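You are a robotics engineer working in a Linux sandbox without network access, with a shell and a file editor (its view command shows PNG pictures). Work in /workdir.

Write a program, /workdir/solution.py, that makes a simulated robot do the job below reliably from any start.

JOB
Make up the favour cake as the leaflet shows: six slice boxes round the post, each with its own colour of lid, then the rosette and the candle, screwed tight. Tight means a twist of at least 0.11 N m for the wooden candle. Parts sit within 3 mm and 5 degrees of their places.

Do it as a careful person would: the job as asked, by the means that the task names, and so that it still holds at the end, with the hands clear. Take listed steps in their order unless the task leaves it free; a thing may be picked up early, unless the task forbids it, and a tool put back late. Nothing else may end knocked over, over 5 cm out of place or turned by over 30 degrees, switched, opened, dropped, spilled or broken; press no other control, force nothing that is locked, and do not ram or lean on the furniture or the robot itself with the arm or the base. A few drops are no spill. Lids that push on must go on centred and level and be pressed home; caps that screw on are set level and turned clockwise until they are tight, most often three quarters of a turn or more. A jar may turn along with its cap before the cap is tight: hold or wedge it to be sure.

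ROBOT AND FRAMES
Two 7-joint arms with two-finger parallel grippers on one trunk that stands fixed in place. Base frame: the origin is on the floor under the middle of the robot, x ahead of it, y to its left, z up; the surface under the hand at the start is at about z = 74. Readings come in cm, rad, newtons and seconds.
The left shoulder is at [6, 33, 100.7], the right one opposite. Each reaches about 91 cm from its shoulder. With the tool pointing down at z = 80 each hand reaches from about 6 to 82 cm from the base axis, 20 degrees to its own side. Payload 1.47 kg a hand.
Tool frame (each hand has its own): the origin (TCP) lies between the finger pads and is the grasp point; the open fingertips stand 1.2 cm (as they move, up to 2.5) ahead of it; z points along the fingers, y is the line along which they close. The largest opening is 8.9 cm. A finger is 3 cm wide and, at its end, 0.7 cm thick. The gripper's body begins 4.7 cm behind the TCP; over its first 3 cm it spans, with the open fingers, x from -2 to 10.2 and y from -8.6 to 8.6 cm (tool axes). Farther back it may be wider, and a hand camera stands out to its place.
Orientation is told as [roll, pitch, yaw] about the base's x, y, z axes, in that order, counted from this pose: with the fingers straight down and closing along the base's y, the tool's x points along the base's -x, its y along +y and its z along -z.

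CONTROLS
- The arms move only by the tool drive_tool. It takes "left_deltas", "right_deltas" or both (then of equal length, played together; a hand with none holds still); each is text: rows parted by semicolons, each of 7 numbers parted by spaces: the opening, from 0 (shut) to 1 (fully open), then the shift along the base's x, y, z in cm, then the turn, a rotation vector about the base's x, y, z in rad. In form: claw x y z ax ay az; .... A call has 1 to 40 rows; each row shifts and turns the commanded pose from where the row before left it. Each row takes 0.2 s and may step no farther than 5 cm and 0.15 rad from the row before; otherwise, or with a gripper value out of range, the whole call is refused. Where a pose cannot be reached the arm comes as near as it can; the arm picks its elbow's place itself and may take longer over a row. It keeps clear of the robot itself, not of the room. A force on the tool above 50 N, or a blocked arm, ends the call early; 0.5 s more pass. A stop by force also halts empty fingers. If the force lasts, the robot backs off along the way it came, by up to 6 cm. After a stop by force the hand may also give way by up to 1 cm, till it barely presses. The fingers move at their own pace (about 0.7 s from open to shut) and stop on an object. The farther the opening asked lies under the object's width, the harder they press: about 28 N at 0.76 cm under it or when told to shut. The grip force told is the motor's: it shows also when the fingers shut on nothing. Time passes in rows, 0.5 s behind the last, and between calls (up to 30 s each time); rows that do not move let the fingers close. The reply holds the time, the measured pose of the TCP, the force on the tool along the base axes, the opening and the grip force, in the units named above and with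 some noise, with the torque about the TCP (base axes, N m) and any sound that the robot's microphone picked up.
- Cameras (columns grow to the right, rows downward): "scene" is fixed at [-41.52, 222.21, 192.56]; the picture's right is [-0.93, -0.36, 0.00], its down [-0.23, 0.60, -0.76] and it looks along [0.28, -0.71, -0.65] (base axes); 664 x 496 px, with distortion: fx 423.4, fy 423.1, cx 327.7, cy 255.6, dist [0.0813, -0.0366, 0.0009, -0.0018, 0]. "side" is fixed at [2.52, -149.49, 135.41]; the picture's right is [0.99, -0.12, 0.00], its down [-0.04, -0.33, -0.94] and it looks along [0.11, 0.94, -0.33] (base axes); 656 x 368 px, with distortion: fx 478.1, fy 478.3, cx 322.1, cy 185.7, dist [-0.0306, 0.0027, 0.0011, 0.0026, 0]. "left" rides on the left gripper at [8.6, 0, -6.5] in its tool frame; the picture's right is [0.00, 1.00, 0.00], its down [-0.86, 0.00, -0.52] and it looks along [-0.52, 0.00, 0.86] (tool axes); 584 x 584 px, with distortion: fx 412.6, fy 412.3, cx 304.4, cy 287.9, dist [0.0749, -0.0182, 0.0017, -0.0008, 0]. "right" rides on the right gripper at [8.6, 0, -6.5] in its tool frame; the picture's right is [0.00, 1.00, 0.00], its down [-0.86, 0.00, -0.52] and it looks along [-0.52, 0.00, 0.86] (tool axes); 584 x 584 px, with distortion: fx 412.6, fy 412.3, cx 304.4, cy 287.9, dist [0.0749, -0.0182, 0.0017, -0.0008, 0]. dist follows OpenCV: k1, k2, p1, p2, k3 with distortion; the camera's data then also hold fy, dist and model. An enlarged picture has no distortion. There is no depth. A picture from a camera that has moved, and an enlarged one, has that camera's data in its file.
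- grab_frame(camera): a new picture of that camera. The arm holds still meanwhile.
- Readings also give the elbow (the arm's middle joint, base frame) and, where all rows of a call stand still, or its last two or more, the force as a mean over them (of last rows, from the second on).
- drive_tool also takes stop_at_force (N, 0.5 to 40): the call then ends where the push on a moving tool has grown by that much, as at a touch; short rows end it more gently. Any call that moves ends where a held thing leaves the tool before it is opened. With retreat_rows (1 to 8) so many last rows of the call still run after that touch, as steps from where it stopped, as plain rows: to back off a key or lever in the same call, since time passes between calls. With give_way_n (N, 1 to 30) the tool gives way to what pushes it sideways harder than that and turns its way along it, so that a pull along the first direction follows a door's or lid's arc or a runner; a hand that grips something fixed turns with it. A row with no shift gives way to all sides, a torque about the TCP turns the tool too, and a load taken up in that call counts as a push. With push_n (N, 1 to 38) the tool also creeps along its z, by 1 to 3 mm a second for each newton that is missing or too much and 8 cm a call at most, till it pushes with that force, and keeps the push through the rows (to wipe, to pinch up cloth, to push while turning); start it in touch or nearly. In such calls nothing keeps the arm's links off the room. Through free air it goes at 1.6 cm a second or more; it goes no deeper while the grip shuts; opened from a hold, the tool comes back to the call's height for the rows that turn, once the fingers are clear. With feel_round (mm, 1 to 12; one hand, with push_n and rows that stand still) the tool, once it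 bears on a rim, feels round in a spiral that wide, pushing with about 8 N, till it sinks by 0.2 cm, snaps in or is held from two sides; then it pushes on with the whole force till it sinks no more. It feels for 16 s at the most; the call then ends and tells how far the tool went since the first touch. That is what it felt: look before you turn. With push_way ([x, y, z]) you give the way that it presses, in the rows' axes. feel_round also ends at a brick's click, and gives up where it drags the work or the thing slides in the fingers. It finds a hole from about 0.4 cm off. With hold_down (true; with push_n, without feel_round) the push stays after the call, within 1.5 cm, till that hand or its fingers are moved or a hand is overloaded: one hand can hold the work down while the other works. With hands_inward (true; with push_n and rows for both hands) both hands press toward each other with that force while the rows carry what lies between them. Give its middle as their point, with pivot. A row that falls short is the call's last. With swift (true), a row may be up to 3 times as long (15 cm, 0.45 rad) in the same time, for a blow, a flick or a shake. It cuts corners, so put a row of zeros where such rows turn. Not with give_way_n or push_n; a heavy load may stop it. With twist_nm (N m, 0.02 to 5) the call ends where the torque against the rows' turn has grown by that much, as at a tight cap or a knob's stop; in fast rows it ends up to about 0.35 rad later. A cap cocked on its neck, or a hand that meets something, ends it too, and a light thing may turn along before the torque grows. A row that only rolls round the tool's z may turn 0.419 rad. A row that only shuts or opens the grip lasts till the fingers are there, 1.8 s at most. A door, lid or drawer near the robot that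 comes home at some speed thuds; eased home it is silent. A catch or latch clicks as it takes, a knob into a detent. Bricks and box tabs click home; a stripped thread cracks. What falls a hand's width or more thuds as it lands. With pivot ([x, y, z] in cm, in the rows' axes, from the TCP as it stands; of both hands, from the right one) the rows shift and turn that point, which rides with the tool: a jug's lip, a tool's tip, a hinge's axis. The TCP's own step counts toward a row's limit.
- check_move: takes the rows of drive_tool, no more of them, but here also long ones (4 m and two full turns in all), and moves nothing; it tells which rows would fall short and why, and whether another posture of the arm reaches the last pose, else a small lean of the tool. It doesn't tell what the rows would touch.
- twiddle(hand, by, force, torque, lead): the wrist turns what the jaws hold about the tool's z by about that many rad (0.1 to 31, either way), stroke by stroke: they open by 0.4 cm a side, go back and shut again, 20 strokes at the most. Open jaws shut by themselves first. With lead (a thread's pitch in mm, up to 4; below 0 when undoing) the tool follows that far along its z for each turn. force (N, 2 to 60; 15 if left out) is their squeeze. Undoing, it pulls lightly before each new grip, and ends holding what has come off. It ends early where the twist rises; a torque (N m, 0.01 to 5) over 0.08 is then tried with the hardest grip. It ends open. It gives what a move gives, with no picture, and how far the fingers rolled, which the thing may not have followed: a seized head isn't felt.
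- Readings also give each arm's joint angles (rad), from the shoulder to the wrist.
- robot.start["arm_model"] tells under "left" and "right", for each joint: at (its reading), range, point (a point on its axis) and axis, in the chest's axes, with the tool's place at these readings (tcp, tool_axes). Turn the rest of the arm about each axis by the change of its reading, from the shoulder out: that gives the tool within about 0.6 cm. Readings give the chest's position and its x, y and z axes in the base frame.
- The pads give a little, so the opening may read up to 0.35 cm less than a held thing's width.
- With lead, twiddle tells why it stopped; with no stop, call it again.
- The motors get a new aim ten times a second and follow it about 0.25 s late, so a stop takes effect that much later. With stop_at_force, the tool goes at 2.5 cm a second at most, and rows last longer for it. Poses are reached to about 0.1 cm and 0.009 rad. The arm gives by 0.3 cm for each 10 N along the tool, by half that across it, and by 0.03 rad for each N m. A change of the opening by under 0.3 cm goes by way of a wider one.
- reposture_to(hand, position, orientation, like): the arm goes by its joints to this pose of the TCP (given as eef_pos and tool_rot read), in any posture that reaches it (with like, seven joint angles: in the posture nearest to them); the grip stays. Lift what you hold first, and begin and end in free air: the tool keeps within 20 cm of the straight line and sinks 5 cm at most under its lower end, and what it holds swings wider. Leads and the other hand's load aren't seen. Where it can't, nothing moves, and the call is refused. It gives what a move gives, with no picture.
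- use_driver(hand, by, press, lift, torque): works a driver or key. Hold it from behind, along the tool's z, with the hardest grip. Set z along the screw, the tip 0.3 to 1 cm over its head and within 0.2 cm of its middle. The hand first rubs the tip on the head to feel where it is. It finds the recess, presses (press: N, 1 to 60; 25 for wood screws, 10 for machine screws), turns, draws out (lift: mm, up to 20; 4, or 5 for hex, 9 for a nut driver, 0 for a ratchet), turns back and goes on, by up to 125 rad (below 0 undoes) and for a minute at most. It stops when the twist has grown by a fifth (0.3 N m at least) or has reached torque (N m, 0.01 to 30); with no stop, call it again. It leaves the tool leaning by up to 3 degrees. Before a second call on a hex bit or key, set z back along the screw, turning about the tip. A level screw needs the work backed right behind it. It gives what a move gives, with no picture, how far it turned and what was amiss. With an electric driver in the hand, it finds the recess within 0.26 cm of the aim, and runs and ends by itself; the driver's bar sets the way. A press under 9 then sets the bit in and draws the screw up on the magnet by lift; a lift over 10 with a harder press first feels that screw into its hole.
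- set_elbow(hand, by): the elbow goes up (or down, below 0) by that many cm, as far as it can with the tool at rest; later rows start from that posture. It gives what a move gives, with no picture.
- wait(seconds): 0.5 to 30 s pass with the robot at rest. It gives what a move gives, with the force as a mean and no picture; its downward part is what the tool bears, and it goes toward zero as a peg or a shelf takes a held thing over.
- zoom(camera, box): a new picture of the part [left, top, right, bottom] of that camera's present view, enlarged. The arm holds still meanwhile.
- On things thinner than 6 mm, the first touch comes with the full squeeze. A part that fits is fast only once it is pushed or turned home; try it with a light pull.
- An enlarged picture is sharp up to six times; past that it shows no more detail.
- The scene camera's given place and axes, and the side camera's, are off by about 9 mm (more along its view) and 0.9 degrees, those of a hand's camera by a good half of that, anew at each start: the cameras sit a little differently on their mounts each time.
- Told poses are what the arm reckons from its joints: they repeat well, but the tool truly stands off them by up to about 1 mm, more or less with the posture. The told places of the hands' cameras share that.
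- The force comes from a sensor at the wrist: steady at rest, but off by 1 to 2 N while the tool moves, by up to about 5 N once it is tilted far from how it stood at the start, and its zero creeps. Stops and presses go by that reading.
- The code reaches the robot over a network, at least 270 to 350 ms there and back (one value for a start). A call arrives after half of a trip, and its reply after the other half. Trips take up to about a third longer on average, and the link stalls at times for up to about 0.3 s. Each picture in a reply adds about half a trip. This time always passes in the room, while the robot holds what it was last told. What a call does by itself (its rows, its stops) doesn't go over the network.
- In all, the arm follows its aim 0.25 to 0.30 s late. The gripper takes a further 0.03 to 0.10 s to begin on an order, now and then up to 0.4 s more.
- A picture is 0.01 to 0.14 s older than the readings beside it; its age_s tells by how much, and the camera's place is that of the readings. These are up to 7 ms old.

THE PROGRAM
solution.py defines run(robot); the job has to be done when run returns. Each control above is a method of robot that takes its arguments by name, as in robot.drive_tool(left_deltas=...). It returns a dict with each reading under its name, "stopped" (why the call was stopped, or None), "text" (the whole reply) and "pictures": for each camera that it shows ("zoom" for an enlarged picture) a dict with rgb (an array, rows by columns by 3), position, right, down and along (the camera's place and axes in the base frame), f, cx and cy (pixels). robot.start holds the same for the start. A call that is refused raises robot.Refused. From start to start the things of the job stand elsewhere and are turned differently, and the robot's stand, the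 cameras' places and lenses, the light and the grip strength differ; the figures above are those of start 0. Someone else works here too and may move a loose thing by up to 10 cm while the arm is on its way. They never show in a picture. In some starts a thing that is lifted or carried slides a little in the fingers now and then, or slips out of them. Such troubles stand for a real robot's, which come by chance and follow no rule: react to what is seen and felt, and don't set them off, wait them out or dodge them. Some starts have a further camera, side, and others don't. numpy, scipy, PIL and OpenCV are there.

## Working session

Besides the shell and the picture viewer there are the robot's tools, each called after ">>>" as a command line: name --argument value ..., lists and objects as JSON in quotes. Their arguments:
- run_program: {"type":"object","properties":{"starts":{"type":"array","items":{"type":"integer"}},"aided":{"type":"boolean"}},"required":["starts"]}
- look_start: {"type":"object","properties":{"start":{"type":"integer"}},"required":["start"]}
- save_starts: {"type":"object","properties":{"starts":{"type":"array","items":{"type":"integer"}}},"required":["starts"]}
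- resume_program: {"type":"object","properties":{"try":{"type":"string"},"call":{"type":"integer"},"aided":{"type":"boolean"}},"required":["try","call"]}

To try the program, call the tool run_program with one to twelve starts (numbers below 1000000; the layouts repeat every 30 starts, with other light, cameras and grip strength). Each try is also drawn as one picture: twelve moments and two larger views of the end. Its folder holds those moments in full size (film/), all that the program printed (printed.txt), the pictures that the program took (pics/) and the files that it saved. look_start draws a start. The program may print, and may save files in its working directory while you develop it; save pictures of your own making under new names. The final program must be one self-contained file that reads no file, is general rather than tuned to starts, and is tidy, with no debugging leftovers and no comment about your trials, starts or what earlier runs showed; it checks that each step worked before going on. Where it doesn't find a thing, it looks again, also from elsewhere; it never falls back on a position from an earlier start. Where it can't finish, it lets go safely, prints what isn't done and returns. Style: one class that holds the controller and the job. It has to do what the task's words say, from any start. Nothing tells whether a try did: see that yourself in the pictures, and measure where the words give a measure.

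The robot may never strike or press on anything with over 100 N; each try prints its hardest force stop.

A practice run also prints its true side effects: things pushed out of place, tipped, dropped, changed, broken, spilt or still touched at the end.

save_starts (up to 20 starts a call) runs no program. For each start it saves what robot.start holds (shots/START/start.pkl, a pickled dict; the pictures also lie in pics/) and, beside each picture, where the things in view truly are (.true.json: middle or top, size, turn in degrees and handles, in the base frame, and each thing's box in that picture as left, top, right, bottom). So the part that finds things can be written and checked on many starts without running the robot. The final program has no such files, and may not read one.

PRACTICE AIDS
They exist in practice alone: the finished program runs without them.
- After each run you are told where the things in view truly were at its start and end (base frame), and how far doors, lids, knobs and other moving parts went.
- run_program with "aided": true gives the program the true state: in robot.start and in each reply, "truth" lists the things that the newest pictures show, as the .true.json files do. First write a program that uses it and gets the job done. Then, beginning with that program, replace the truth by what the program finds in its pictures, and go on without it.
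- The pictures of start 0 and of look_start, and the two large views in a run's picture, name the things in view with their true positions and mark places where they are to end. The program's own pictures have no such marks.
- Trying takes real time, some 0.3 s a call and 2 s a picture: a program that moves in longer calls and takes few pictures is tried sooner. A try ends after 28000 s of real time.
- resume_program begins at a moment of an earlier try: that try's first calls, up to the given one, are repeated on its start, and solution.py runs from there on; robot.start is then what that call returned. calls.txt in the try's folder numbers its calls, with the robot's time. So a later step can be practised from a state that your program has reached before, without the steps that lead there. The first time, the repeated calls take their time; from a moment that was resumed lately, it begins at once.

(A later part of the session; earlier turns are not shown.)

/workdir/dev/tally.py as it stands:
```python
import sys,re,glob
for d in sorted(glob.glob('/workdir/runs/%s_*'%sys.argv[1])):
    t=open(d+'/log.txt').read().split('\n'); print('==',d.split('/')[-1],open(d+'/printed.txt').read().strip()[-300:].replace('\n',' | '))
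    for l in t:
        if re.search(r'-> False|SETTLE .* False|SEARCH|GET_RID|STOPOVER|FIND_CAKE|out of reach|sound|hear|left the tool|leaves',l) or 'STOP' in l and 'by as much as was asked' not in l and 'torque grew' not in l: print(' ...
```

View /workdir/runs/031_start34/film.png

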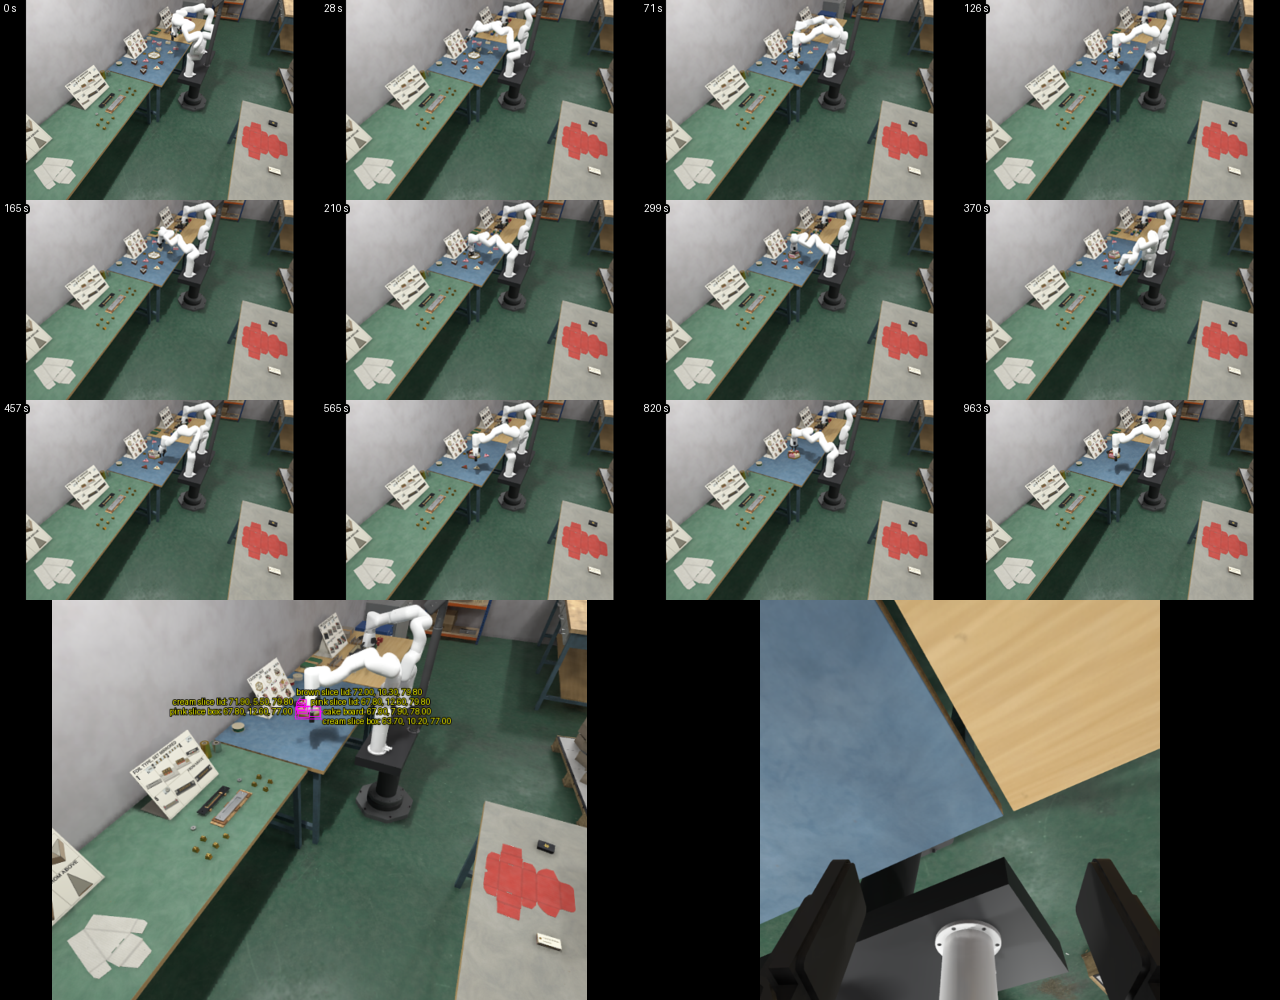

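>>> run_program --starts '[36,37,38,39,40,41,42,43,44,45,46,47]'

```text
start 36: the program ran to its end; ended at 842 s after 367 calls; force stops 0; side effects: none; picture: runs/032_start36/film.png
truly, at the start (base frame, cm): cake board middle [59.9, -11.0, 78.0], turned -86.0 degrees; pink slice box middle [65.7, -40.3, 76.2], turned -168.0 degrees; pink slice lid middle [63.4, 5.9, 75.6], turned 55.0 degrees; cream slice box middle [30.2, -46.6, 76.2], turned 35.0 degrees; cream slice lid middle [41.6, 13.5, 75.6], turned -87.0 degrees; brown slice box middle [51.9, 31.6, 76.2], turned -110.0 degrees; brown slice lid middle [64.7, 34.0, 75.6], turned 130.0 degrees; pink slice box middle [39.2, -25.2, 76.2], turned 170.0 degrees; pink slice lid middle [63.1, -54.8, 75.6], turned -160.0 degrees; cream slice box middle [58.4, -28.3, 76.2], turned -1.0 degrees; cream slice lid middle [51.4, -44.2, 75.6], turned -166.0 degrees; brown slice box middle [82.5, 17.0, 76.2], turned 90.0 degrees; brown slice lid middle [40.7, -1.5, 75.6], turned 0.0 degrees; gold rosette middle [68.3, 21.0, 74.7], turned 72.0 degrees; wooden candle middle [70.6, -31.6, 77.3], turned 48.0 degrees
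truly, at the end (base frame, cm): cake board middle [66.5, -8.9, 78.0], turned -88.0 degrees; pink slice box middle [66.7, -13.6, 77.0], turned -88.0 degrees; pink slice lid middle [66.4, -4.1, 79.8], turned 92.0 degrees; cream slice box middle [62.4, -6.7, 77.0], turned 152.0 degrees; cream slice lid middle [70.7, -11.1, 79.8], turned -28.0 degrees; brown slice box middle [62.5, -11.4, 77.0], turned -148.0 degrees; brown slice lid middle [62.5, -11.4, 79.8], turned -148.0 degrees; pink slice box middle [66.4, -4.1, 77.0], turned 92.0 degrees; pink slice lid middle [66.7, -13.6, 79.8], turned -88.0 degrees; cream slice box middle [70.7, -11.1, 77.0], turned -28.0 degrees; cream slice lid middle [62.4, -6.7, 79.8], turned 152.0 degrees; brown slice box middle [70.6, -6.4, 77.0], turned 32.0 degrees; brown slice lid middle [70.6, -6.4, 79.8], turned 32.0 degrees; gold rosette middle [66.5, -9.0, 80.4], turned 64.0 degrees; wooden candle middle [66.5, -8.9, 84.4], turned 32.0 degrees
The cake is made up.
841.5 END cpu 66 [1, 1, 1, 1, 1, 1, 1, 1, 1, 1, 1, 1, 1, 2] [1, 1, 1, 1, 1, 1, 1, 1, 1, 1, 1, 1, 1, 1] True

start 37: the program ran to its end; ended at 828 s after 349 calls; force stops 0; side effects: none; picture: runs/032_start37/film.png
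truly, at the start (base frame, cm): cake board middle [66.5, -6.6, 78.0], turned 180.0 degrees; pink slice box middle [81.0, -28.2, 76.2], turned 12.0 degrees; pink slice lid middle [46.5, -0.1, 75.6], turned -96.0 degrees; cream slice box middle [54.3, -47.7, 76.2], turned 46.0 degrees; cream slice lid middle [39.4, 20.0, 75.6], turned 70.0 degrees; brown slice box middle [69.1, 11.5, 76.2], turned 159.0 degrees; brown slice lid middle [83.0, 32.7, 75.6], turned -23.0 degrees; pink slice box middle [47.5, -14.9, 76.2], turned -33.0 degrees; pink slice lid middle [54.3, -35.2, 75.6], turned -2.0 degrees; cream slice box middle [69.9, -23.9, 76.2], turned -7.0 degrees; cream slice lid middle [67.5, -37.9, 75.6], turned 149.0 degrees; brown slice box middle [54.8, 45.5, 76.2], turned 148.0 degrees; brown slice lid middle [53.3, 12.3, 75.6], turned 149.0 degrees; gold rosette middle [71.2, 29.6, 74.7], turned -69.0 degrees; wooden candle middle [74.6, -52.0, 77.3], turned -105.0 degrees
truly, at the end (base frame, cm): cake board middle [66.7, -6.6, 78.0], turned 180.0 degrees; pink slice box middle [64.4, -2.4, 77.0], turned 120.0 degrees; pink slice lid middle [69.1, -10.6, 79.8], turned -60.0 degrees; cream slice box middle [62.0, -6.6, 77.0], turned 180.0 degrees; cream slice lid middle [62.0, -6.6, 79.8], turned 180.0 degrees; brown slice box middle [69.1, -2.5, 77.0], turned 60.0 degrees; brown slice lid middle [64.4, -10.7, 79.8], turned -120.0 degrees; pink slice box middle [69.1, -10.6, 77.0], turned -60.0 degrees; pink slice lid middle [64.4, -2.4, 79.8], turned 120.0 degrees; cream slice box middle [71.6, -6.5, 77.0], turned 0.0 degrees; cream slice lid middle [71.6, -6.5, 79.8], turned 0.0 degrees; brown slice box middle [64.4, -10.7, 77.0], turned -120.0 degrees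; brown slice lid middle [69.2, -2.5, 79.8], turned 60.0 degrees; gold rosette middle [66.7, -6.6, 80.4], turned -73.0 degrees; wooden candle middle [66.7, -6.6, 84.4], turned -132.0 degrees; number ten box middle [55.5, -88.5, 76.5], turned -82.0 degrees
The cake is made up.
828.0 END cpu 57 [1, 1, 1, 1, 1, 1, 1, 1, 1, 1, 1, 1, 1, 2] [1, 1, 1, 1, 1, 1, 1, 1, 1, 1, 1, 1, 1, 1] True

start 38: the program ran to its end; ended at 833 s after 357 calls; force stops 0; side effects: none; picture: runs/032_start38/film.png
truly, at the start (base frame, cm): cake board middle [54.9, -5.7, 78.0], turned -92.0 degrees; pink slice box middle [67.8, -34.0, 76.2], turned -80.0 degrees; pink slice lid middle [37.0, 10.4, 75.6], turned -159.0 degrees; cream slice box middle [55.1, -52.0, 76.2], turned -29.0 degrees; cream slice lid middle [50.2, 23.7, 75.6], turned -178.0 degrees; brown slice box middle [63.9, 37.5, 76.2], turned -59.0 degrees; brown slice lid middle [75.7, 24.1, 75.6], turned -91.0 degrees; pink slice box middle [51.7, -25.5, 76.2], turned 180.0 degrees; pink slice lid middle [69.1, -50.4, 75.6], turned 21.0 degrees; cream slice box middle [68.7, -21.9, 76.2], turned -74.0 degrees; cream slice lid middle [54.3, -38.5, 75.6], turned 132.0 degrees; brown slice box middle [41.6, 43.2, 76.2], turned 101.0 degrees; brown slice lid middle [61.9, 12.5, 75.6], turned 148.0 degrees; gold rosette middle [73.2, 4.2, 74.7], turned -93.0 degrees; wooden candle middle [77.9, -31.9, 77.3], turned -29.0 degrees
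truly, at the end (base frame, cm): cake board middle [54.7, -5.2, 78.0], turned -94.0 degrees; pink slice box middle [55.0, -0.4, 77.0], turned 86.0 degrees; pink slice lid middle [54.3, -10.1, 79.8], turned -94.0 degrees; cream slice box middle [50.8, -2.6, 77.0], turned 145.0 degrees; cream slice lid middle [58.6, -7.9, 79.8], turned -34.0 degrees; brown slice box middle [50.4, -7.3, 77.0], turned -154.0 degrees; brown slice lid middle [50.4, -7.3, 79.8], turned -154.0 degrees; pink slice box middle [54.3, -10.0, 77.0], turned -94.0 degrees; pink slice lid middle [55.0, -0.4, 79.8], turned 86.0 degrees; cream slice box middle [58.6, -7.9, 77.0], turned -34.0 degrees; cream slice lid middle [50.8, -2.6, 79.8], turned 146.0 degrees; brown slice box middle [59.0, -3.2, 77.0], turned 26.0 degrees; brown slice lid middle [59.0, -3.2, 79.8], turned 25.0 degrees; gold rosette middle [54.6, -5.3, 80.4], turned -92.0 degrees; wooden candle middle [54.7, -5.2, 84.4], turned -45.0 degrees; number ten box middle [50.5, -88.5, 76.5], turned -82.0 degrees
The cake is made up.
833.2 END cpu 63 [1, 1, 1, 1, 1, 1, 1, 2, 1, 1, 1, 1, 1, 2] [1, 1, 1, 1, 1, 1, 1, 1, 1, 1, 1, 1, 1, 1] True

start 39: the program ran to its end; ended at 847 s after 352 calls; force stops 0; side effects: none; picture: runs/032_start39/film.png
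truly, at the start (base frame, cm): cake board middle [49.9, -1.1, 78.0], turned -73.0 degrees; pink slice box middle [65.8, -26.1, 76.2], turned -145.0 degrees; pink slice lid middle [80.7, 30.1, 75.6], turned 90.0 degrees; cream slice box middle [41.7, -29.0, 76.2], turned 103.0 degrees; cream slice lid middle [36.9, 32.8, 75.6], turned 42.0 degrees; brown slice box middle [61.7, 31.4, 76.2], turned 132.0 degrees; brown slice lid middle [67.3, 48.6, 75.6], turned -144.0 degrees; pink slice box middle [78.8, -29.3, 76.2], turned -151.0 degrees; pink slice lid middle [54.1, -39.4, 75.6], turned -168.0 degrees; cream slice box middle [70.0, -6.0, 76.2], turned 131.0 degrees; cream slice lid middle [53.5, -24.2, 75.6], turned 175.0 degrees; brown slice box middle [46.8, 51.7, 76.2], turned 46.0 degrees; brown slice lid middle [46.8, 21.0, 75.6], turned -98.0 degrees; gold rosette middle [64.1, 15.6, 74.7], turned -158.0 degrees; wooden candle middle [67.1, 8.6, 77.3], turned 138.0 degrees
truly, at the end (base frame, cm): cake board middle [49.9, -0.9, 78.0], turned -74.0 degrees; pink slice box middle [51.3, -5.5, 77.0], turned -74.0 degrees; pink slice lid middle [48.6, 3.6, 79.8], turned 107.0 degrees; cream slice box middle [54.6, -2.1, 77.0], turned -14.0 degrees; cream slice lid middle [54.6, -2.1, 79.8], turned -14.0 degrees; brown slice box middle [53.2, 2.4, 77.0], turned 46.0 degrees; brown slice lid middle [46.7, -4.4, 79.8], turned -134.0 degrees; pink slice box middle [48.6, 3.6, 77.0], turned 106.0 degrees; pink slice lid middle [51.3, -5.5, 79.8], turned -74.0 degrees; cream slice box middle [45.3, 0.2, 77.0], turned 167.0 degrees; cream slice lid middle [45.3, 0.2, 79.8], turned 167.0 degrees; brown slice box middle [46.7, -4.4, 77.0], turned -134.0 degrees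; brown slice lid middle [53.2, 2.5, 79.8], turned 46.0 degrees; gold rosette middle [49.9, -1.0, 80.4], turned -177.0 degrees; wooden candle middle [49.9, -0.9, 84.4], turned 143.0 degrees; number twelve box middle [59.5, -78.5, 76.5], turned 172.0 degrees
The cake is made up.
846.8 END cpu 65 [1, 1, 1, 1, 1, 1, 1, 1, 1, 1, 1, 1, 2, 2] [1, 1, 1, 1, 1, 1, 1, 1, 1, 1, 1, 1, 1, 1] True

start 40: the program ran to its end; ended at 785 s after 334 calls; force stops 0; side effects: none; picture: runs/032_start40/film.png
truly, at the start (base frame, cm): cake board middle [54.3, -6.0, 78.0], turned -88.0 degrees; pink slice box middle [66.1, -36.2, 76.2], turned 112.0 degrees; pink slice lid middle [56.7, 38.7, 75.6], turned -160.0 degrees; cream slice box middle [36.0, -8.5, 76.2], turned -13.0 degrees; cream slice lid middle [70.5, 16.4, 75.6], turned 77.0 degrees; brown slice box middle [78.9, 29.3, 76.2], turned -155.0 degrees; brown slice lid middle [78.2, 42.1, 75.6], turned 171.0 degrees; pink slice box middle [42.9, -23.4, 76.2], turned 25.0 degrees; pink slice lid middle [76.3, -49.9, 75.6], turned -135.0 degrees; cream slice box middle [58.8, -23.5, 76.2], turned -24.0 degrees; cream slice lid middle [45.4, -46.8, 75.6], turned -113.0 degrees; brown slice box middle [52.4, 20.5, 76.2], turned 0.0 degrees; brown slice lid middle [40.8, 10.7, 75.6], turned -106.0 degrees; gold rosette middle [72.1, -23.2, 74.7], turned -151.0 degrees; wooden candle middle [53.6, -34.1, 77.3], turned 76.0 degrees
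truly, at the end (base frame, cm): cake board middle [54.3, -5.9, 78.0], turned -90.0 degrees; pink slice box middle [54.3, -1.1, 77.0], turned 90.0 degrees; pink slice lid middle [54.3, -10.7, 79.8], turned -90.0 degrees; cream slice box middle [50.3, -3.6, 77.0], turned 150.0 degrees; cream slice lid middle [58.5, -8.3, 79.8], turned -30.0 degrees; brown slice box middle [50.2, -8.3, 77.0], turned -150.0 degrees; brown slice lid middle [50.3, -8.4, 79.8], turned -150.0 degrees; pink slice box middle [54.3, -10.7, 77.0], turned -90.0 degrees; pink slice lid middle [54.4, -1.1, 79.8], turned 90.0 degrees; cream slice box middle [58.5, -8.3, 77.0], turned -30.0 degrees; cream slice lid middle [50.3, -3.5, 79.8], turned 150.0 degrees; brown slice box middle [58.5, -3.5, 77.0], turned 30.0 degrees; brown slice lid middle [58.5, -3.5, 79.8], turned 30.0 degrees; gold rosette middle [54.4, -6.0, 80.4], turned -148.0 degrees; wooden candle middle [54.3, -5.9, 84.4], turned 65.0 degrees; number ten box middle [50.5, -88.5, 76.5], turned -82.0 degrees
The cake is made up.
785.3 END cpu 60 [1, 1, 1, 1, 1, 1, 1, 1, 1, 1, 1, 1, 1, 2] [1, 1, 1, 1, 1, 1, 1, 1, 1, 1, 1, 1, 1, 1] True

start 41: the program ran to its end; ended at 802 s after 334 calls; force stops 0; side effects: none; picture: runs/032_start41/film.png
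truly, at the start (base frame, cm): cake board middle [58.0, 3.5, 78.0], turned -90.0 degrees; pink slice box middle [68.6, -28.3, 76.2], turned -163.0 degrees; pink slice lid middle [60.0, 22.4, 75.6], turned 105.0 degrees; cream slice box middle [29.9, -20.7, 76.2], turned 54.0 degrees; cream slice lid middle [50.5, 37.1, 75.6], turned -174.0 degrees; brown slice box middle [64.3, 35.1, 76.2], turned -90.0 degrees; brown slice lid middle [79.1, 45.9, 75.6], turned -158.0 degrees; pink slice box middle [44.3, -18.4, 76.2], turned 112.0 degrees; pink slice lid middle [74.6, -47.7, 75.6], turned -40.0 degrees; cream slice box middle [63.9, -12.8, 76.2], turned -58.0 degrees; cream slice lid middle [49.6, -43.5, 75.6], turned 105.0 degrees; brown slice box middle [50.5, 49.7, 76.2], turned -83.0 degrees; brown slice lid middle [80.4, 31.6, 75.6], turned -115.0 degrees; gold rosette middle [70.8, 18.4, 74.7], turned 59.0 degrees; wooden candle middle [49.3, -34.9, 77.3], turned -124.0 degrees
truly, at the end (base frame, cm): cake board middle [58.0, 3.5, 78.0], turned -92.0 degrees; pink slice box middle [58.2, 8.3, 77.0], turned 88.0 degrees; pink slice lid middle [57.9, -1.2, 79.8], turned -92.0 degrees; cream slice box middle [54.0, 6.0, 77.0], turned 148.0 degrees; cream slice lid middle [62.0, 1.0, 79.8], turned -32.0 degrees; brown slice box middle [62.2, 5.9, 77.0], turned 28.0 degrees; brown slice lid middle [62.2, 5.8, 79.8], turned 28.0 degrees; pink slice box middle [57.8, -1.2, 77.0], turned -92.0 degrees; pink slice lid middle [58.2, 8.3, 79.8], turned 88.0 degrees; cream slice box middle [62.0, 1.0, 77.0], turned -32.0 degrees; cream slice lid middle [54.0, 6.1, 79.8], turned 148.0 degrees; brown slice box middle [53.8, 1.3, 77.0], turned -152.0 degrees;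 brown slice lid middle [53.8, 1.3, 79.8], turned -152.0 degrees; gold rosette middle [58.0, 3.5, 80.4], turned 60.0 degrees; wooden candle middle [58.0, 3.5, 84.4], turned -139.0 degrees; number ten box middle [50.5, -78.5, 76.5], turned -82.0 degrees
The cake is made up.
801.4 END cpu 61 [1, 1, 1, 1, 1, 1, 1, 1, 1, 1, 1, 1, 1, 2] [1, 1, 1, 1, 1, 1, 1, 1, 1, 1, 1, 1, 1, 1] True

start 42: the program ran to its end; ended at 848 s after 348 calls; force stops 0; side effects: none; picture: runs/032_start42/film.png
truly, at the start (base frame, cm): cake board middle [46.6, 0.3, 78.0], turned -93.0 degrees; pink slice box middle [65.5, -28.7, 76.2], turned -177.0 degrees; pink slice lid middle [60.2, 37.0, 75.6], turned 85.0 degrees; cream slice box middle [77.3, -40.2, 76.2], turned 109.0 degrees; cream slice lid middle [72.5, 39.9, 75.6], turned -170.0 degrees; brown slice box middle [60.6, 20.1, 76.2], turned 2.0 degrees; brown slice lid middle [81.3, 24.4, 75.6], turned 7.0 degrees; pink slice box middle [40.2, -17.4, 76.2], turned 115.0 degrees; pink slice lid middle [67.5, -52.3, 75.6], turned 6.0 degrees; cream slice box middle [68.1, -11.4, 76.2], turned -71.0 degrees; cream slice lid middle [53.1, -27.7, 75.6], turned -56.0 degrees; brown slice box middle [42.0, 35.1, 76.2], turned 35.0 degrees; brown slice lid middle [45.0, 21.9, 75.6], turned -89.0 degrees; gold rosette middle [66.6, 0.3, 74.7], turned 80.0 degrees; wooden candle middle [60.2, 5.1, 77.3], turned -168.0 degrees; leaflet middle [86.2, -7.5, 87.3], turned -88.0 degrees
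truly, at the end (base frame, cm): cake board middle [46.7, 0.4, 78.0], turned -96.0 degrees; pink slice box middle [47.3, 5.1, 77.0], turned 83.0 degrees; pink slice lid middle [46.2, -4.3, 79.8], turned -96.0 degrees; cream slice box middle [42.9, 3.2, 77.0], turned 144.0 degrees; cream slice lid middle [42.9, 3.3, 79.8], turned 143.0 degrees; brown slice box middle [51.1, 2.4, 77.0], turned 23.0 degrees; brown slice lid middle [42.4, -1.5, 79.8], turned -157.0 degrees; pink slice box middle [46.2, -4.3, 77.0], turned -96.0 degrees; pink slice lid middle [47.2, 5.2, 79.8], turned 84.0 degrees; cream slice box middle [50.5, -2.4, 77.0], turned -37.0 degrees; cream slice lid middle [50.6, -2.4, 79.8], turned -37.0 degrees; brown slice box middle [42.4, -1.4, 77.0], turned -157.0 degrees; brown slice lid middle [51.0, 2.3, 79.8], turned 23.0 degrees; gold rosette middle [46.7, 0.5, 80.4], turned 85.0 degrees; wooden candle middle [46.7, 0.4, 84.4], turned 173.0 degrees; number ten box middle [50.5, -88.5, 76.5], turned -82.0 degrees
The cake is made up.
847.5 END cpu 59 [1, 1, 1, 1, 1, 1, 1, 1, 1, 1, 1, 1, 1, 2] [1, 1, 1, 1, 1, 1, 1, 1, 1, 1, 1, 1, 1, 1] True

start 43: the program ran to its end; ended at 851 s after 364 calls; force stops 0; side effects: none; picture: runs/032_start43/film.png
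truly, at the start (base frame, cm): cake board middle [62.0, -1.7, 78.0], turned -91.0 degrees; pink slice box middle [63.0, -33.2, 76.2], turned 159.0 degrees; pink slice lid middle [66.0, 21.8, 75.6], turned 12.0 degrees; cream slice box middle [74.7, -31.8, 76.2], turned 9.0 degrees; cream slice lid middle [55.2, 27.5, 75.6], turned -1.0 degrees; brown slice box middle [76.1, 31.3, 76.2], turned -1.0 degrees; brown slice lid middle [74.5, 43.4, 75.6], turned -119.0 degrees; pink slice box middle [40.8, -13.2, 76.2], turned 43.0 degrees; pink slice lid middle [80.8, -47.8, 75.6], turned 7.0 degrees; cream slice box middle [74.8, -17.6, 76.2], turned -167.0 degrees; cream slice lid middle [62.8, -20.7, 75.6], turned -176.0 degrees; brown slice box middle [57.9, 47.1, 76.2], turned 18.0 degrees; brown slice lid middle [43.7, 7.3, 75.6], turned -164.0 degrees; gold rosette middle [77.9, 14.3, 74.7], turned -121.0 degrees; wooden candle middle [77.8, -7.8, 77.3], turned -136.0 degrees
truly, at the end (base frame, cm): cake board middle [62.0, -1.8, 78.0], turned -91.0 degrees; pink slice box middle [62.1, 3.1, 77.0], turned 89.0 degrees; pink slice lid middle [61.9, -6.5, 79.8], turned -91.0 degrees; cream slice box middle [58.0, 0.7, 77.0], turned 149.0 degrees; cream slice lid middle [58.0, 0.7, 79.8], turned 149.0 degrees; brown slice box middle [57.8, -4.1, 77.0], turned -151.0 degrees; brown slice lid middle [57.8, -4.1, 79.8], turned -151.0 degrees; pink slice box middle [61.9, -6.5, 77.0], turned -91.0 degrees; pink slice lid middle [62.1, 3.1, 79.8], turned 89.0 degrees; cream slice box middle [66.1, -4.2, 77.0], turned -31.0 degrees; cream slice lid middle [66.1, -4.2, 79.8], turned -31.0 degrees; brown slice box middle [66.1, 0.5, 77.0], turned 29.0 degrees;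 brown slice lid middle [66.1, 0.5, 79.8], turned 29.0 degrees; gold rosette middle [62.0, -1.8, 80.4], turned -118.0 degrees; wooden candle middle [62.0, -1.8, 84.4], turned -152.0 degrees; number ten box middle [55.5, -83.5, 76.5], turned -82.0 degrees
The cake is made up.
850.8 END cpu 59 [1, 1, 1, 1, 1, 3, 1, 1, 1, 1, 1, 1, 1, 2] [1, 1, 1, 1, 1, 1, 1, 1, 1, 1, 1, 1, 1, 1] True

start 44: the program ran to its end; ended at 884 s after 384 calls; force stops 0; side effects: none; picture: runs/032_start44/film.png
truly, at the start (base frame, cm): cake board middle [56.8, -6.6, 78.0], turned -89.0 degrees; pink slice box middle [79.0, -36.4, 76.2], turned -13.0 degrees; pink slice lid middle [64.0, 14.5, 75.6], turned 7.0 degrees; cream slice box middle [50.0, -51.2, 76.2], turned -43.0 degrees; cream slice lid middle [50.1, 30.6, 75.6], turned -71.0 degrees; brown slice box middle [68.6, 26.8, 76.2], turned 106.0 degrees; brown slice lid middle [55.1, 44.1, 75.6], turned -98.0 degrees; pink slice box middle [37.0, -13.2, 76.2], turned -29.0 degrees; pink slice lid middle [68.4, -52.4, 75.6], turned 136.0 degrees; cream slice box middle [68.2, -26.5, 76.2], turned -8.0 degrees; cream slice lid middle [61.9, -38.4, 75.6], turned 170.0 degrees; brown slice box middle [33.7, 26.6, 76.2], turned -74.0 degrees; brown slice lid middle [40.9, 0.8, 75.6], turned 0.0 degrees; gold rosette middle [54.2, 10.0, 74.7], turned -59.0 degrees; wooden candle middle [72.2, -14.1, 77.3], turned -69.0 degrees
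truly, at the end (base frame, cm): cake board middle [56.5, -6.4, 78.0], turned -93.0 degrees; pink slice box middle [56.8, -1.6, 77.0], turned 87.0 degrees; pink slice lid middle [56.3, -11.2, 79.8], turned -93.0 degrees; cream slice box middle [52.6, -3.8, 77.0], turned 147.0 degrees; cream slice lid middle [52.6, -3.8, 79.8], turned 147.0 degrees; brown slice box middle [60.8, -4.2, 77.0], turned 27.0 degrees; brown slice lid middle [52.3, -8.5, 79.8], turned -153.0 degrees; pink slice box middle [56.3, -11.2, 77.0], turned -93.0 degrees; pink slice lid middle [56.9, -1.6, 79.8], turned 87.0 degrees; cream slice box middle [60.6, -9.0, 77.0], turned -33.0 degrees; cream slice lid middle [60.6, -9.0, 79.8], turned -33.0 degrees; brown slice box middle [52.3, -8.5, 77.0], turned -153.0 degrees; brown slice lid middle [60.9, -4.2, 79.8], turned 27.0 degrees; gold rosette middle [56.6, -6.4, 80.4], turned -62.0 degrees; wooden candle middle [56.5, -6.4, 84.4], turned -86.0 degrees
The cake is made up.
884.1 END cpu 68 [1, 1, 1, 1, 1, 2, 1, 1, 1, 1, 1, 1, 1, 2] [1, 1, 1, 1, 1, 1, 1, 1, 1, 1, 1, 1, 1, 1] True

start 45: the program ran to its end; ended at 878 s after 368 calls; force stops 0; side effects: none; picture: runs/032_start45/film.png
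truly, at the start (base frame, cm): cake board middle [60.8, 2.1, 78.0], turned -90.0 degrees; pink slice box middle [72.5, -30.4, 76.2], turned -85.0 degrees; pink slice lid middle [73.2, 22.6, 75.6], turned -3.0 degrees; cream slice box middle [52.3, -35.8, 76.2], turned 106.0 degrees; cream slice lid middle [45.0, 33.5, 75.6], turned -142.0 degrees; brown slice box middle [73.9, 36.7, 76.2], turned 179.0 degrees; brown slice lid middle [68.9, 55.5, 75.6], turned -2.0 degrees; pink slice box middle [53.5, -14.3, 76.2], turned 3.0 degrees; pink slice lid middle [77.4, -45.3, 75.6], turned 80.0 degrees; cream slice box middle [68.7, -15.6, 76.2], turned -2.0 degrees; cream slice lid middle [48.7, -25.1, 75.6], turned 79.0 degrees; brown slice box middle [54.7, 50.6, 76.2], turned -118.0 degrees; brown slice lid middle [42.8, 9.5, 75.6], turned 152.0 degrees; gold rosette middle [58.7, 25.1, 74.7], turned 91.0 degrees; wooden candle middle [75.6, -9.1, 77.3], turned 171.0 degrees
truly, at the end (base frame, cm): cake board middle [61.1, 2.0, 78.0], turned -92.0 degrees; pink slice box middle [61.2, 6.7, 77.0], turned 88.0 degrees; pink slice lid middle [61.0, -2.8, 79.8], turned -92.0 degrees; cream slice box middle [57.1, 4.5, 77.0], turned 148.0 degrees; cream slice lid middle [57.1, 4.5, 79.8], turned 148.0 degrees; brown slice box middle [65.3, 4.2, 77.0], turned 28.0 degrees; brown slice lid middle [56.9, -0.4, 79.8], turned -152.0 degrees; pink slice box middle [61.0, -2.8, 77.0], turned -92.0 degrees; pink slice lid middle [61.2, 6.7, 79.8], turned 88.0 degrees; cream slice box middle [65.1, -0.6, 77.0], turned -32.0 degrees; cream slice lid middle [65.1, -0.6, 79.8], turned -32.0 degrees; brown slice box middle [56.9, -0.3, 77.0], turned -152.0 degrees; brown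 slice lid middle [65.3, 4.2, 79.8], turned 28.0 degrees; gold rosette middle [61.1, 2.0, 80.4], turned 90.0 degrees; wooden candle middle [61.1, 2.0, 84.4], turned 154.0 degrees; number ten box middle [55.5, -78.5, 76.5], turned -82.0 degrees
The cake is made up.
877.8 END cpu 65 [1, 1, 1, 1, 1, 1, 1, 1, 1, 1, 1, 1, 1, 2] [1, 1, 1, 1, 1, 1, 1, 1, 1, 1, 1, 1, 1, 1] True

start 46: the program ran to its end; ended at 851 s after 348 calls; force stops 0; side effects: none; picture: runs/032_start46/film.png
truly, at the start (base frame, cm): cake board middle [54.6, -7.0, 78.0], turned -91.0 degrees; pink slice box middle [64.8, -36.4, 76.2], turned -78.0 degrees; pink slice lid middle [49.6, 9.2, 75.6], turned -56.0 degrees; cream slice box middle [43.4, -44.2, 76.2], turned 15.0 degrees; cream slice lid middle [37.7, 14.1, 75.6], turned -90.0 degrees; brown slice box middle [56.6, 21.1, 76.2], turned 89.0 degrees; brown slice lid middle [61.0, 37.1, 75.6], turned 2.0 degrees; pink slice box middle [31.5, -20.5, 76.2], turned -83.0 degrees; pink slice lid middle [63.1, -50.8, 75.6], turned 171.0 degrees; cream slice box middle [67.2, -26.4, 76.2], turned 92.0 degrees; cream slice lid middle [42.1, -27.7, 75.6], turned 177.0 degrees; brown slice box middle [38.1, 37.6, 76.2], turned -76.0 degrees; brown slice lid middle [73.8, 26.8, 75.6], turned -158.0 degrees; gold rosette middle [61.7, 10.2, 74.7], turned -118.0 degrees; wooden candle middle [74.3, -41.5, 77.3], turned -154.0 degrees
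truly, at the end (base frame, cm): cake board middle [54.5, -7.0, 78.0], turned -92.0 degrees; pink slice box middle [54.7, -2.3, 77.0], turned 88.0 degrees; pink slice lid middle [54.4, -11.8, 79.8], turned -91.0 degrees; cream slice box middle [50.5, -4.6, 77.0], turned 148.0 degrees; cream slice lid middle [58.5, -9.5, 79.8], turned -32.0 degrees; brown slice box middle [58.7, -4.8, 77.0], turned 28.0 degrees; brown slice lid middle [58.7, -4.8, 79.8], turned 28.0 degrees; pink slice box middle [54.4, -11.8, 77.0], turned -91.0 degrees; pink slice lid middle [54.7, -2.2, 79.8], turned 88.0 degrees; cream slice box middle [58.6, -9.5, 77.0], turned -32.0 degrees; cream slice lid middle [50.5, -4.5, 79.8], turned 148.0 degrees; brown slice box middle [50.3, -9.3, 77.0], turned -152.0 degrees; brown slice lid middle [50.4, -9.3, 79.8], turned -152.0 degrees; gold rosette middle [54.5, -7.1, 80.4], turned -120.0 degrees; wooden candle middle [54.5, -7.0, 84.4], turned -169.0 degrees; number ten box middle [50.5, -88.5, 76.5], turned -82.0 degrees
The cake is made up.
850.8 END cpu 62 [1, 1, 1, 1, 1, 1, 1, 1, 1, 1, 1, 1, 1, 2] [1, 1, 1, 1, 1, 1, 1, 1, 1, 1, 1, 1, 1, 1] True

start 47: the program ran to its end; ended at 815 s after 344 calls; force stops 0; side effects: none; picture: runs/032_start47/film.png
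truly, at the start (base frame, cm): cake board middle [57.4, -5.7, 78.0], turned -89.0 degrees; pink slice box middle [73.2, -34.8, 76.2], turned -95.0 degrees; pink slice lid middle [63.8, 10.6, 75.6], turned 3.0 degrees; cream slice box middle [48.0, -49.5, 76.2], turned -2.0 degrees; cream slice lid middle [49.4, 23.2, 75.6], turned 150.0 degrees; brown slice box middle [65.0, 23.6, 76.2], turned -108.0 degrees; brown slice lid middle [76.5, 43.2, 75.6], turned 41.0 degrees; pink slice box middle [50.6, -22.4, 76.2], turned -12.0 degrees; pink slice lid middle [62.7, -39.3, 75.6], turned -178.0 degrees; cream slice box middle [64.6, -23.1, 76.2], turned 97.0 degrees; cream slice lid middle [50.0, -34.7, 75.6], turned 143.0 degrees; brown slice box middle [34.8, 25.3, 76.2], turned 17.0 degrees; brown slice lid middle [39.9, 10.2, 75.6], turned -16.0 degrees; gold rosette middle [72.0, 14.7, 74.7], turned -91.0 degrees; wooden candle middle [74.0, -7.2, 77.3], turned 52.0 degrees
truly, at the end (base frame, cm): cake board middle [57.6, -5.6, 78.0], turned -89.0 degrees; pink slice box middle [57.6, -0.8, 77.0], turned 91.0 degrees; pink slice lid middle [57.6, -0.9, 79.8], turned 91.0 degrees; cream slice box middle [53.5, -3.3, 77.0], turned 151.0 degrees; cream slice lid middle [53.5, -3.3, 79.8], turned 151.0 degrees; brown slice box middle [53.5, -8.1, 77.0], turned -149.0 degrees; brown slice lid middle [53.6, -8.1, 79.8], turned -149.0 degrees; pink slice box middle [57.8, -10.4, 77.0], turned -89.0 degrees; pink slice lid middle [57.8, -10.3, 79.8], turned -89.0 degrees; cream slice box middle [61.8, -7.9, 77.0], turned -29.0 degrees; cream slice lid middle [61.8, -7.9, 79.8], turned -29.0 degrees; brown slice box middle [61.7, -3.2, 77.0], turned 31.0 degrees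; brown slice lid middle [61.7, -3.1, 79.8], turned 31.0 degrees; gold rosette middle [57.6, -5.6, 80.4], turned -87.0 degrees; wooden candle middle [57.6, -5.6, 84.4], turned 37.0 degrees; number ten box middle [50.5, -88.5, 76.5], turned -82.0 degrees
The cake is made up.
815.1 END cpu 64 [1, 1, 1, 1, 1, 1, 1, 1, 1, 1, 1, 1, 1, 2] [1, 1, 1, 1, 1, 1, 1, 1, 1, 1, 1, 1, 1, 1] True
```

```bash
cd /workdir; python dev/tally.py 032 130 | cut -c1-150; echo; grep -n "found in.*board\|SOLVE_CAMERA\|GET_TO_KNOW" runs/032_start36/log.txt | cut -c1-150 | head -20; grep -n "STOP" runs/032_start36/log.txt | head -2 | cut -c1-170
```

```text
== 032_start36 The cake is made up. | 841.5 END cpu 66 [1, 1, 1, 1, 1, 1, 1, 1, 1, 1, 1, 1, 1, 2] [1, 1, 1, 1, 1, 1, 1, 1, 1, 1, 1, 1, 1, 1] True
== 032_start37 The cake is made up. | 828.0 END cpu 57 [1, 1, 1, 1, 1, 1, 1, 1, 1, 1, 1, 1, 1, 2] [1, 1, 1, 1, 1, 1, 1, 1, 1, 1, 1, 1, 1, 1] True
== 032_start38 The cake is made up. | 833.2 END cpu 63 [1, 1, 1, 1, 1, 1, 1, 2, 1, 1, 1, 1, 1, 2] [1, 1, 1, 1, 1, 1, 1, 1, 1, 1, 1, 1, 1, 1] True
    381.1 c197 PICK brown lid left lean 0 cost 2.1 -> False cpu 0.7
== 032_start39 The cake is made up. | 846.8 END cpu 65 [1, 1, 1, 1, 1, 1, 1, 1, 1, 1, 1, 1, 2, 2] [1, 1, 1, 1, 1, 1, 1, 1, 1, 1, 1, 1, 1, 1] True
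    565.6 c286 PICK None rosette left lean 0 cost 2.3 -> False cpu 0.3
    569.6 c288 SEARCH -> None missing [] cpu 0.3
== 032_start40 The cake is made up. | 785.3 END cpu 60 [1, 1, 1, 1, 1, 1, 1, 1, 1, 1, 1, 1, 1, 2] [1, 1, 1, 1, 1, 1, 1, 1, 1, 1, 1, 1, 1, 1] True
== 032_start41 The cake is made up. | 801.4 END cpu 61 [1, 1, 1, 1, 1, 1, 1, 1, 1, 1, 1, 1, 1, 2] [1, 1, 1, 1, 1, 1, 1, 1, 1, 1, 1, 1, 1, 1] True
== 032_start42 The cake is made up. | 847.5 END cpu 59 [1, 1, 1, 1, 1, 1, 1, 1, 1, 1, 1, 1, 1, 2] [1, 1, 1, 1, 1, 1, 1, 1, 1, 1, 1, 1, 1, 1] True
== 032_start43 The cake is made up. | 850.8 END cpu 59 [1, 1, 1, 1, 1, 3, 1, 1, 1, 1, 1, 1, 1, 2] [1, 1, 1, 1, 1, 1, 1, 1, 1, 1, 1, 1, 1, 1] True
    281.2 c141 PLAN_STOPOVER [62. 39. 74.] cpu 0.1
    307.2 c153 PICK brown box left lean 0 cost 2.6 -> False cpu 0.6
    307.2 c153 PLAN_STOPOVER [62. 39. 74.] cpu 0.1
== 032_start44 The cake is made up. | 884.1 END cpu 68 [1, 1, 1, 1, 1, 2, 1, 1, 1, 1, 1, 1, 1, 2] [1, 1, 1, 1, 1, 1, 1, 1, 1, 1, 1, 1, 1, 1] True
    346.6 c177 INSERT -> False missing [] cpu 4.7
    358.2 c182 GET_RID -> None missing [('box', 'brown')] cpu 0.1
    367.0 c186 SEARCH -> None missing [] cpu 1.5
== 032_start45 The cake is made up. | 877.8 END cpu 65 [1, 1, 1, 1, 1, 1, 1, 1, 1, 1, 1, 1, 1, 2] [1, 1, 1, 1, 1, 1, 1, 1, 1, 1, 1, 1, 1, 1] True
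== 032_start46 The cake is made up. | 850.8 END cpu 62 [1, 1, 1, 1, 1, 1, 1, 1, 1, 1, 1, 1, 1, 2] [1, 1, 1, 1, 1, 1, 1, 1, 1, 1, 1, 1, 1, 1] True
== 032_start47 The cake is made up. | 815.1 END cpu 64 [1, 1, 1, 1, 1, 1, 1, 1, 1, 1, 1, 1, 1, 2] [1, 1, 1, 1, 1, 1, 1, 1, 1, 1, 1, 1, 1, 1] True

29:  48.2 c28  found in #9 board None [ 59.2 -11.5  74. ] tilt 0 sup 0.46 suits 0.78 seen 0.97 
30:  48.2 c28  found in #10 board None [ 59.6 -11.5  74. ] tilt 0 sup 0.49 suits 0.76 seen 1.00 
35:  56.0 c30  SOLVE_CAMERA 1 misfit 0.3 [-0.001, -0.359, 0.741, 0.01, -0.004, -0.002]  cpu 0.0
41:  61.4 c33  SOLVE_CAMERA 2 misfit 0.3 [-0.228, -0.127, 0.838, 0.011, -0.005, -0.001]  cpu 0.0
47:  65.6 c35  found in #14 board None [66.4 -9.  74. ] tilt 0 sup 0.85 suits 0.83 seen 0.48 
52:  69.9 c37  SOLVE_CAMERA 3 misfit 30.6 [5.108, 0.84, 0.912, 0.063, -0.14, 0.198]  cpu 0.0
53:  69.9 c37  SOLVE_CAMERA 1 misfit 0.3 [0.0, -0.354, 0.744, 0.009, -0.006, -0.003]  cpu 0.0
58:  75.3 c39  SOLVE_CAMERA 2 misfit 0.4 [-0.229, -0.175, 0.852, 0.009, -0.005, -0.001]  cpu 0.0
63:  79.6 c41  SOLVE_CAMERA 3 misfit 0.6 [-0.234, -0.214, 0.867, 0.008, -0.005, -0.002]  cpu 0.0
68:  83.0 c43  SOLVE_CAMERA 4 misfit 0.7 [-0.224, -0.214, 0.889, 0.008, -0.005, -0.002]  cpu 0.0
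74:  91.2 c46  SOLVE_CAMERA 1 misfit 0.4 [0.004, -0.154, 0.617, -0.005, 0.011, 0.003]  cpu 0.0
79:  93.7 c48  SOLVE_CAMERA 2 misfit 0.8 [0.016, -0.137, 0.567, -0.003, 0.01, 0.002]  cpu 0.0
84:  97.1 c50  SOLVE_CAMERA 3 misfit 0.8 [-0.134, -0.119, 0.582, -0.003, 0.01, 0.002]  cpu 0.0
89: 101.8 c52  SOLVE_CAMERA 4 misfit 1.1 [-0.101, -0.097, 0.576, -0.002, 0.009, 0.001]  cpu 0.0
130: 137.1 c77  GET_TO_KNOW_THE_TABLE missing [] n=14 cpu 32.9
204: 216.0 c106 drive l 9 {'stop_at_force': 3.5} [72.95, -4.33, 79.66] F [0.3, -0.1, 1.0] Tz -0.01 yaw 2.134 ff 24.0 w 0.56 q [0.4, 1.1, 0.1, -0.6] STOP stopped in row 9 
327: 287.5 c148 drive r 9 {'stop_at_force': 3.5} [66.23, -0.97, 79.25] F [0.0, -0.1, -0.3] Tz 0.0 yaw -3.103 ff 24.2 w 0.56 q [0.5, 0.9, 0.0, 0.5] STOP stopped in row 9 (
```

```bash
cd /workdir; grep -n "346.6 c177 INSERT" -B26 -A14 runs/032_start44/log.txt | cut -c1-175; echo; grep "565.6 c286 PICK" -B5 -A8 runs/032_start39/log.txt | cut -c1-150; echo; grep "307.2 c153 PICK" -B12 runs/032_start43/log.txt | cut -c1-150
```

```text
389- 336.2 c169 drive l 8  [48.05, -11.83, 81.88] F [-0.1, 0.1, -0.4] Tz 0.01 yaw 2.117 ff 20.6 w 0.55 q [-1.8, -0.8, 2.4, -0.6]  
390- 336.2 c170 look #62 line_up left
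391-         fit box sup 0.79 suits 0.85 seen 0.71 d=[0.014, -0.018, 0.013, -0.001, -0.004, -0.001] 
392-         fit box sup 0.78 suits 0.85 seen 0.72 d=[0.014, -0.019, 0.014, -0.001, -0.005, -0.0] 
393-         fit box sup 0.78 suits 0.85 seen 0.71 d=[0.014, -0.019, 0.013, -0.001, -0.005, -0.0] 
394-         fit board+5 sup 0.71 suits 0.73 seen 0.20 d=[0.054, 0.023, 0.088, -0.002, 0.003, -0.006] 
395-         off [0.03  0.051 0.015]
396- 338.9 c171 drive l 6 {'stop_at_force': 4.0} [49.93, -10.76, 80.66] F [0.2, -0.1, -0.2] Tz 0.01 yaw 2.108 ff 21.0 w 0.55 q [-1.8, -0.8, 2.4, -0.6]  
397- 338.9 c172 look #63 line_up left
398-         fit box sup 0.81 suits 0.82 seen 0.68 d=[-0.024, -0.012, -0.016, 0.001, 0.003, -0.002] 
399-         fit board+5 sup 0.54 suits 0.81 seen 0.25 d=[-0.044, 0.061, 0.028, -0.007, -0.0, 0.004] 
400-         off [0.13  0.045 0.012]
401- 340.8 c173 drive l 2 {'stop_at_force': 4.0} [49.87, -10.66, 80.62] F [0.1, 0.0, -0.3] Tz 0.01 yaw 2.108 ff 20.7 w 0.55 q [-1.8, -0.9, 2.4, -0.6]  
402- 340.8 c174 look #64 line_up left
403-         fit box sup 0.80 suits 0.83 seen 0.69 d=[0.019, 0.013, 0.023, -0.001, 0.0, 0.0] 
404-         fit board+5 sup 0.55 suits 0.79 seen 0.23 d=[-0.0, 0.043, 0.03, -0.006, -0.0, 0.0] 
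405-         off [ 0.031 -0.019  0.004]
406- 344.1 c175 drive l 9 {'stop_at_force': 3.5} [50.19, -10.58, 79.44] F [0.4, -0.3, 0.5] Tz 0.0 yaw 2.109 ff 20.7 w 0.55 q [-1.8, -0.9, 2.4, -0.6] STOP stopped in row 9 (lef
407- 344.1 c175 MISS [ 0.02 -0.08  0.4 ] 0.002
408- 344.1 c176 look #65 insert left
409-         fit box sup 0.75 suits 0.76 seen 0.55 d=[-0.017, 0.024, -0.023, 0.002, 0.0, 0.001] 
410-         fit box sup 0.74 suits 0.77 seen 0.55 d=[-0.003, 0.024, -0.038, 0.001, 0.003, 0.001] 
411-         fit box sup 0.74 suits 0.76 seen 0.55 d=[-0.003, 0.025, -0.039, 0.001, 0.002, 0.001] 
412-         fit board+5 sup 0.61 suits 0.81 seen 0.22 d=[-0.029, 0.022, 0.04, -0.009, 0.0, -0.001] 
413-         off [0.066 0.227 0.002]
414- 346.6 c177 drive l 4  [50.2, -10.63, 80.81] F [-0.1, 0.1, -0.4] Tz 0.01 yaw 2.109 ff 21.0 w 0.55 q [-1.8, -0.9, 2.4, -0.6]  
415: 346.6 c177 INSERT -> False missing [] cpu 4.7
416- 348.2 c178 drive l 4  [50.27, -10.56, 83.86] F [0.2, -0.1, -0.5] Tz 0.01 yaw 2.109 ff 21.1 w 0.55 q [-1.8, -0.8, 2.3, -0.6]  
417- 351.6 c179 drive l 12  [35.23, -16.69, 81.42] F [0.3, 0.1, -0.2] Tz 0.01 yaw 2.109 ff 20.8 w 0.55 q [-1.4, -0.7, 2.3, -0.4]  
418- 354.7 c180 drive l 15 {'stop_at_force': 3.0} [35.26, -16.68, 78.61] F [-0.3, 0.1, 0.4] Tz 0.0 yaw 2.109 ff 20.6 w 0.55 q [-1.5, -0.8, 2.4, -0.4] STOP stopped in row 11 (l
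419- 354.7 c180 MISS [0.03 0.01 1.26] 0.000
420- 356.1 c181 drive l 2  [35.27, -16.68, 78.61] F [-0.2, 0.1, 0.1] Tz 0.0 yaw 2.109 ff 0.1 w 2.2 q [-1.5, -0.8, 2.4, -0.4]  
421- 358.2 c182 drive l 6  [35.3, -16.71, 87.69] F [-0.1, 0.2, 0.0] Tz 0.01 yaw 2.108 ff 0.1 w 2.2 q [-1.4, -0.6, 2.2, -0.4]  
422- 358.2 c182 GET_RID -> None missing [('box', 'brown')] cpu 0.1
423- 362.8 c183 drive l 18  [44.02, 54.06, 99.86] F [-0.3, 0.0, 0.2] Tz -0.01 yaw -2.634 ff 0.0 w 8.87 q [-1.0, -0.2, 0.5, -0.1]  
424- 364.1 c184 drive l 2  [43.95, 53.98, 100.0] F [-0.2, -0.3, -0.1] Tz 0.01 yaw -2.635 ff 0.1 w 8.87 q [-1.0, -0.2, 0.5, -0.1]  
425- 367.0 c185 drive r 10  [45.97, -14.9, 100.03] F [-0.1, -0.6, 0.2] Tz -0.01 yaw 3.142 ff 0.1 w 8.87 q [0.4, -0.1, 0.1, 0.4]  
426- 367.0 c186 look #66 overview right
427- 367.0 c186 found in #66 box brown [ 37.7 -14.9  74. ] tilt 0 sup 0.79 suits 0.87 seen 1.00 
428- 367.0 c186 SEARCH -> None missing [] cpu 1.5
429- 367.0 c186 SNAP 6 the brown box of slice 6

 559.9 c284 SETTLE the brown lid of slice 6 True off [0.029 0.    0.001]  cpu 0.2
 559.9 c284 SNAP 12 the rosette
 565.6 c285 drive l 18  [63.96, 15.72, 85.96] F [0.5, -0.2, 0.2] Tz -0.01 yaw 2.208 ff 0.0 w 4.16 q [0.2, 0.6, 0.1, -0.6]  
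 565.6 c286 look #100 close_in left
         fit rosette sup 0.47 suits 0.48 seen 1.00 d=[0.026, -0.065, 0.002, 0.0, 0.0, -0.046] 
 565.6 c286 PICK None rosette left lean 0 cost 2.3 -> False cpu 0.3
 569.6 c287 drive l 11  [62.75, 15.77, 102.2] F [0.4, -0.4, -0.2] Tz 0.02 yaw 3.141 ff 0.0 w 8.88 q [0.4, 0.2, -0.0, 0.4]  
 569.6 c288 look #101 overview left
 569.6 c288 found in #101 rosette None [64.  15.6 74. ] tilt 0 sup 0.94 suits 0.89 seen 1.00 
 569.6 c288 SEARCH -> None missing [] cpu 0.3
 569.6 c288 SNAP 13 the rosette
 573.9 c289 drive l 11  [63.94, 15.65, 85.95] F [0.3, 0.1, 0.1] Tz 0.01 yaw 2.182 ff 0.1 w 4.16 q [0.2, 0.6, 0.1, -0.6]  
 573.9 c290 look #102 close_in left
         fit rosette sup 0.55 suits 0.70 seen 1.00 d=[0.042, -0.004, 0.002, 0.0, 0.0, -0.033] 

         fit box sup 0.84 suits 0.85 seen 1.00 d=[0.016, 0.059, 0.002, -0.0, 0.0, -0.001] 
         fit box sup 0.76 suits 0.85 seen 1.00 d=[0.002, -0.001, -0.001, -0.0, 0.0, 0.0] 
         fit box sup 0.77 suits 0.85 seen 1.00 d=[0.0, 0.001, 0.0, -0.0, 0.0, -0.0] 
 295.6 c146 drive l 3  [75.71, 33.34, 83.51] F [0.0, 0.3, -0.3] Tz 0.0 yaw -2.632 ff 0.1 w 2.16 q [0.1, 1.0, -0.2, 0.4]  
 298.9 c147 drive l 12 {'stop_at_force': 4.0} [75.7, 33.38, 78.46] F [-0.1, 0.3, 0.0] Tz 0.0 yaw -2.623 ff 0.1 w 2.16 q [0.1, 1.1, -0.2, 0.4]  
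 300.3 c148 drive l 2  [75.7, 33.39, 78.47] F [-0.3, 0.3, 0.0] Tz 0.0 yaw -2.623 ff 22.2 w 0.0 q [0.1, 1.1, -0.2, 0.4]  
 301.6 c149 drive l 2 {'stop_at_force': 4.0} [75.74, 33.29, 78.48] F [0.2, 0.4, 0.2] Tz -0.01 yaw -2.623 ff 22.4 w 0.0 q [0.1, 1.1, -0.2, 0.4]  
 303.0 c150 drive l 2  [75.73, 33.29, 78.48] F [0.0, 0.5, -0.1] Tz 0.0 yaw -2.632 ff 0.1 w 2.2 q [0.1, 1.0, -0.2, 0.4]  
 305.9 c151 drive l 6  [75.76, 33.11, 87.39] F [-0.2, 0.2, -0.4] Tz -0.01 yaw -2.632 ff 0.1 w 2.2 q [0.1, 1.0, -0.2, 0.4]  
 307.2 c152 drive l 2  [75.69, 33.35, 87.48] F [-0.1, 0.2, -0.3] Tz 0.0 yaw -2.632 ff 0.1 w 2.2 q [0.1, 1.0, -0.2, 0.4]  
 307.2 c153 look #53 pick left
 307.2 c153 found in #53 box brown [77.6 25.  74. ] tilt 0 sup 0.78 suits 0.89 seen 1.00 
 307.2 c153 PICK brown box left lean 0 cost 2.6 -> False cpu 0.6
```

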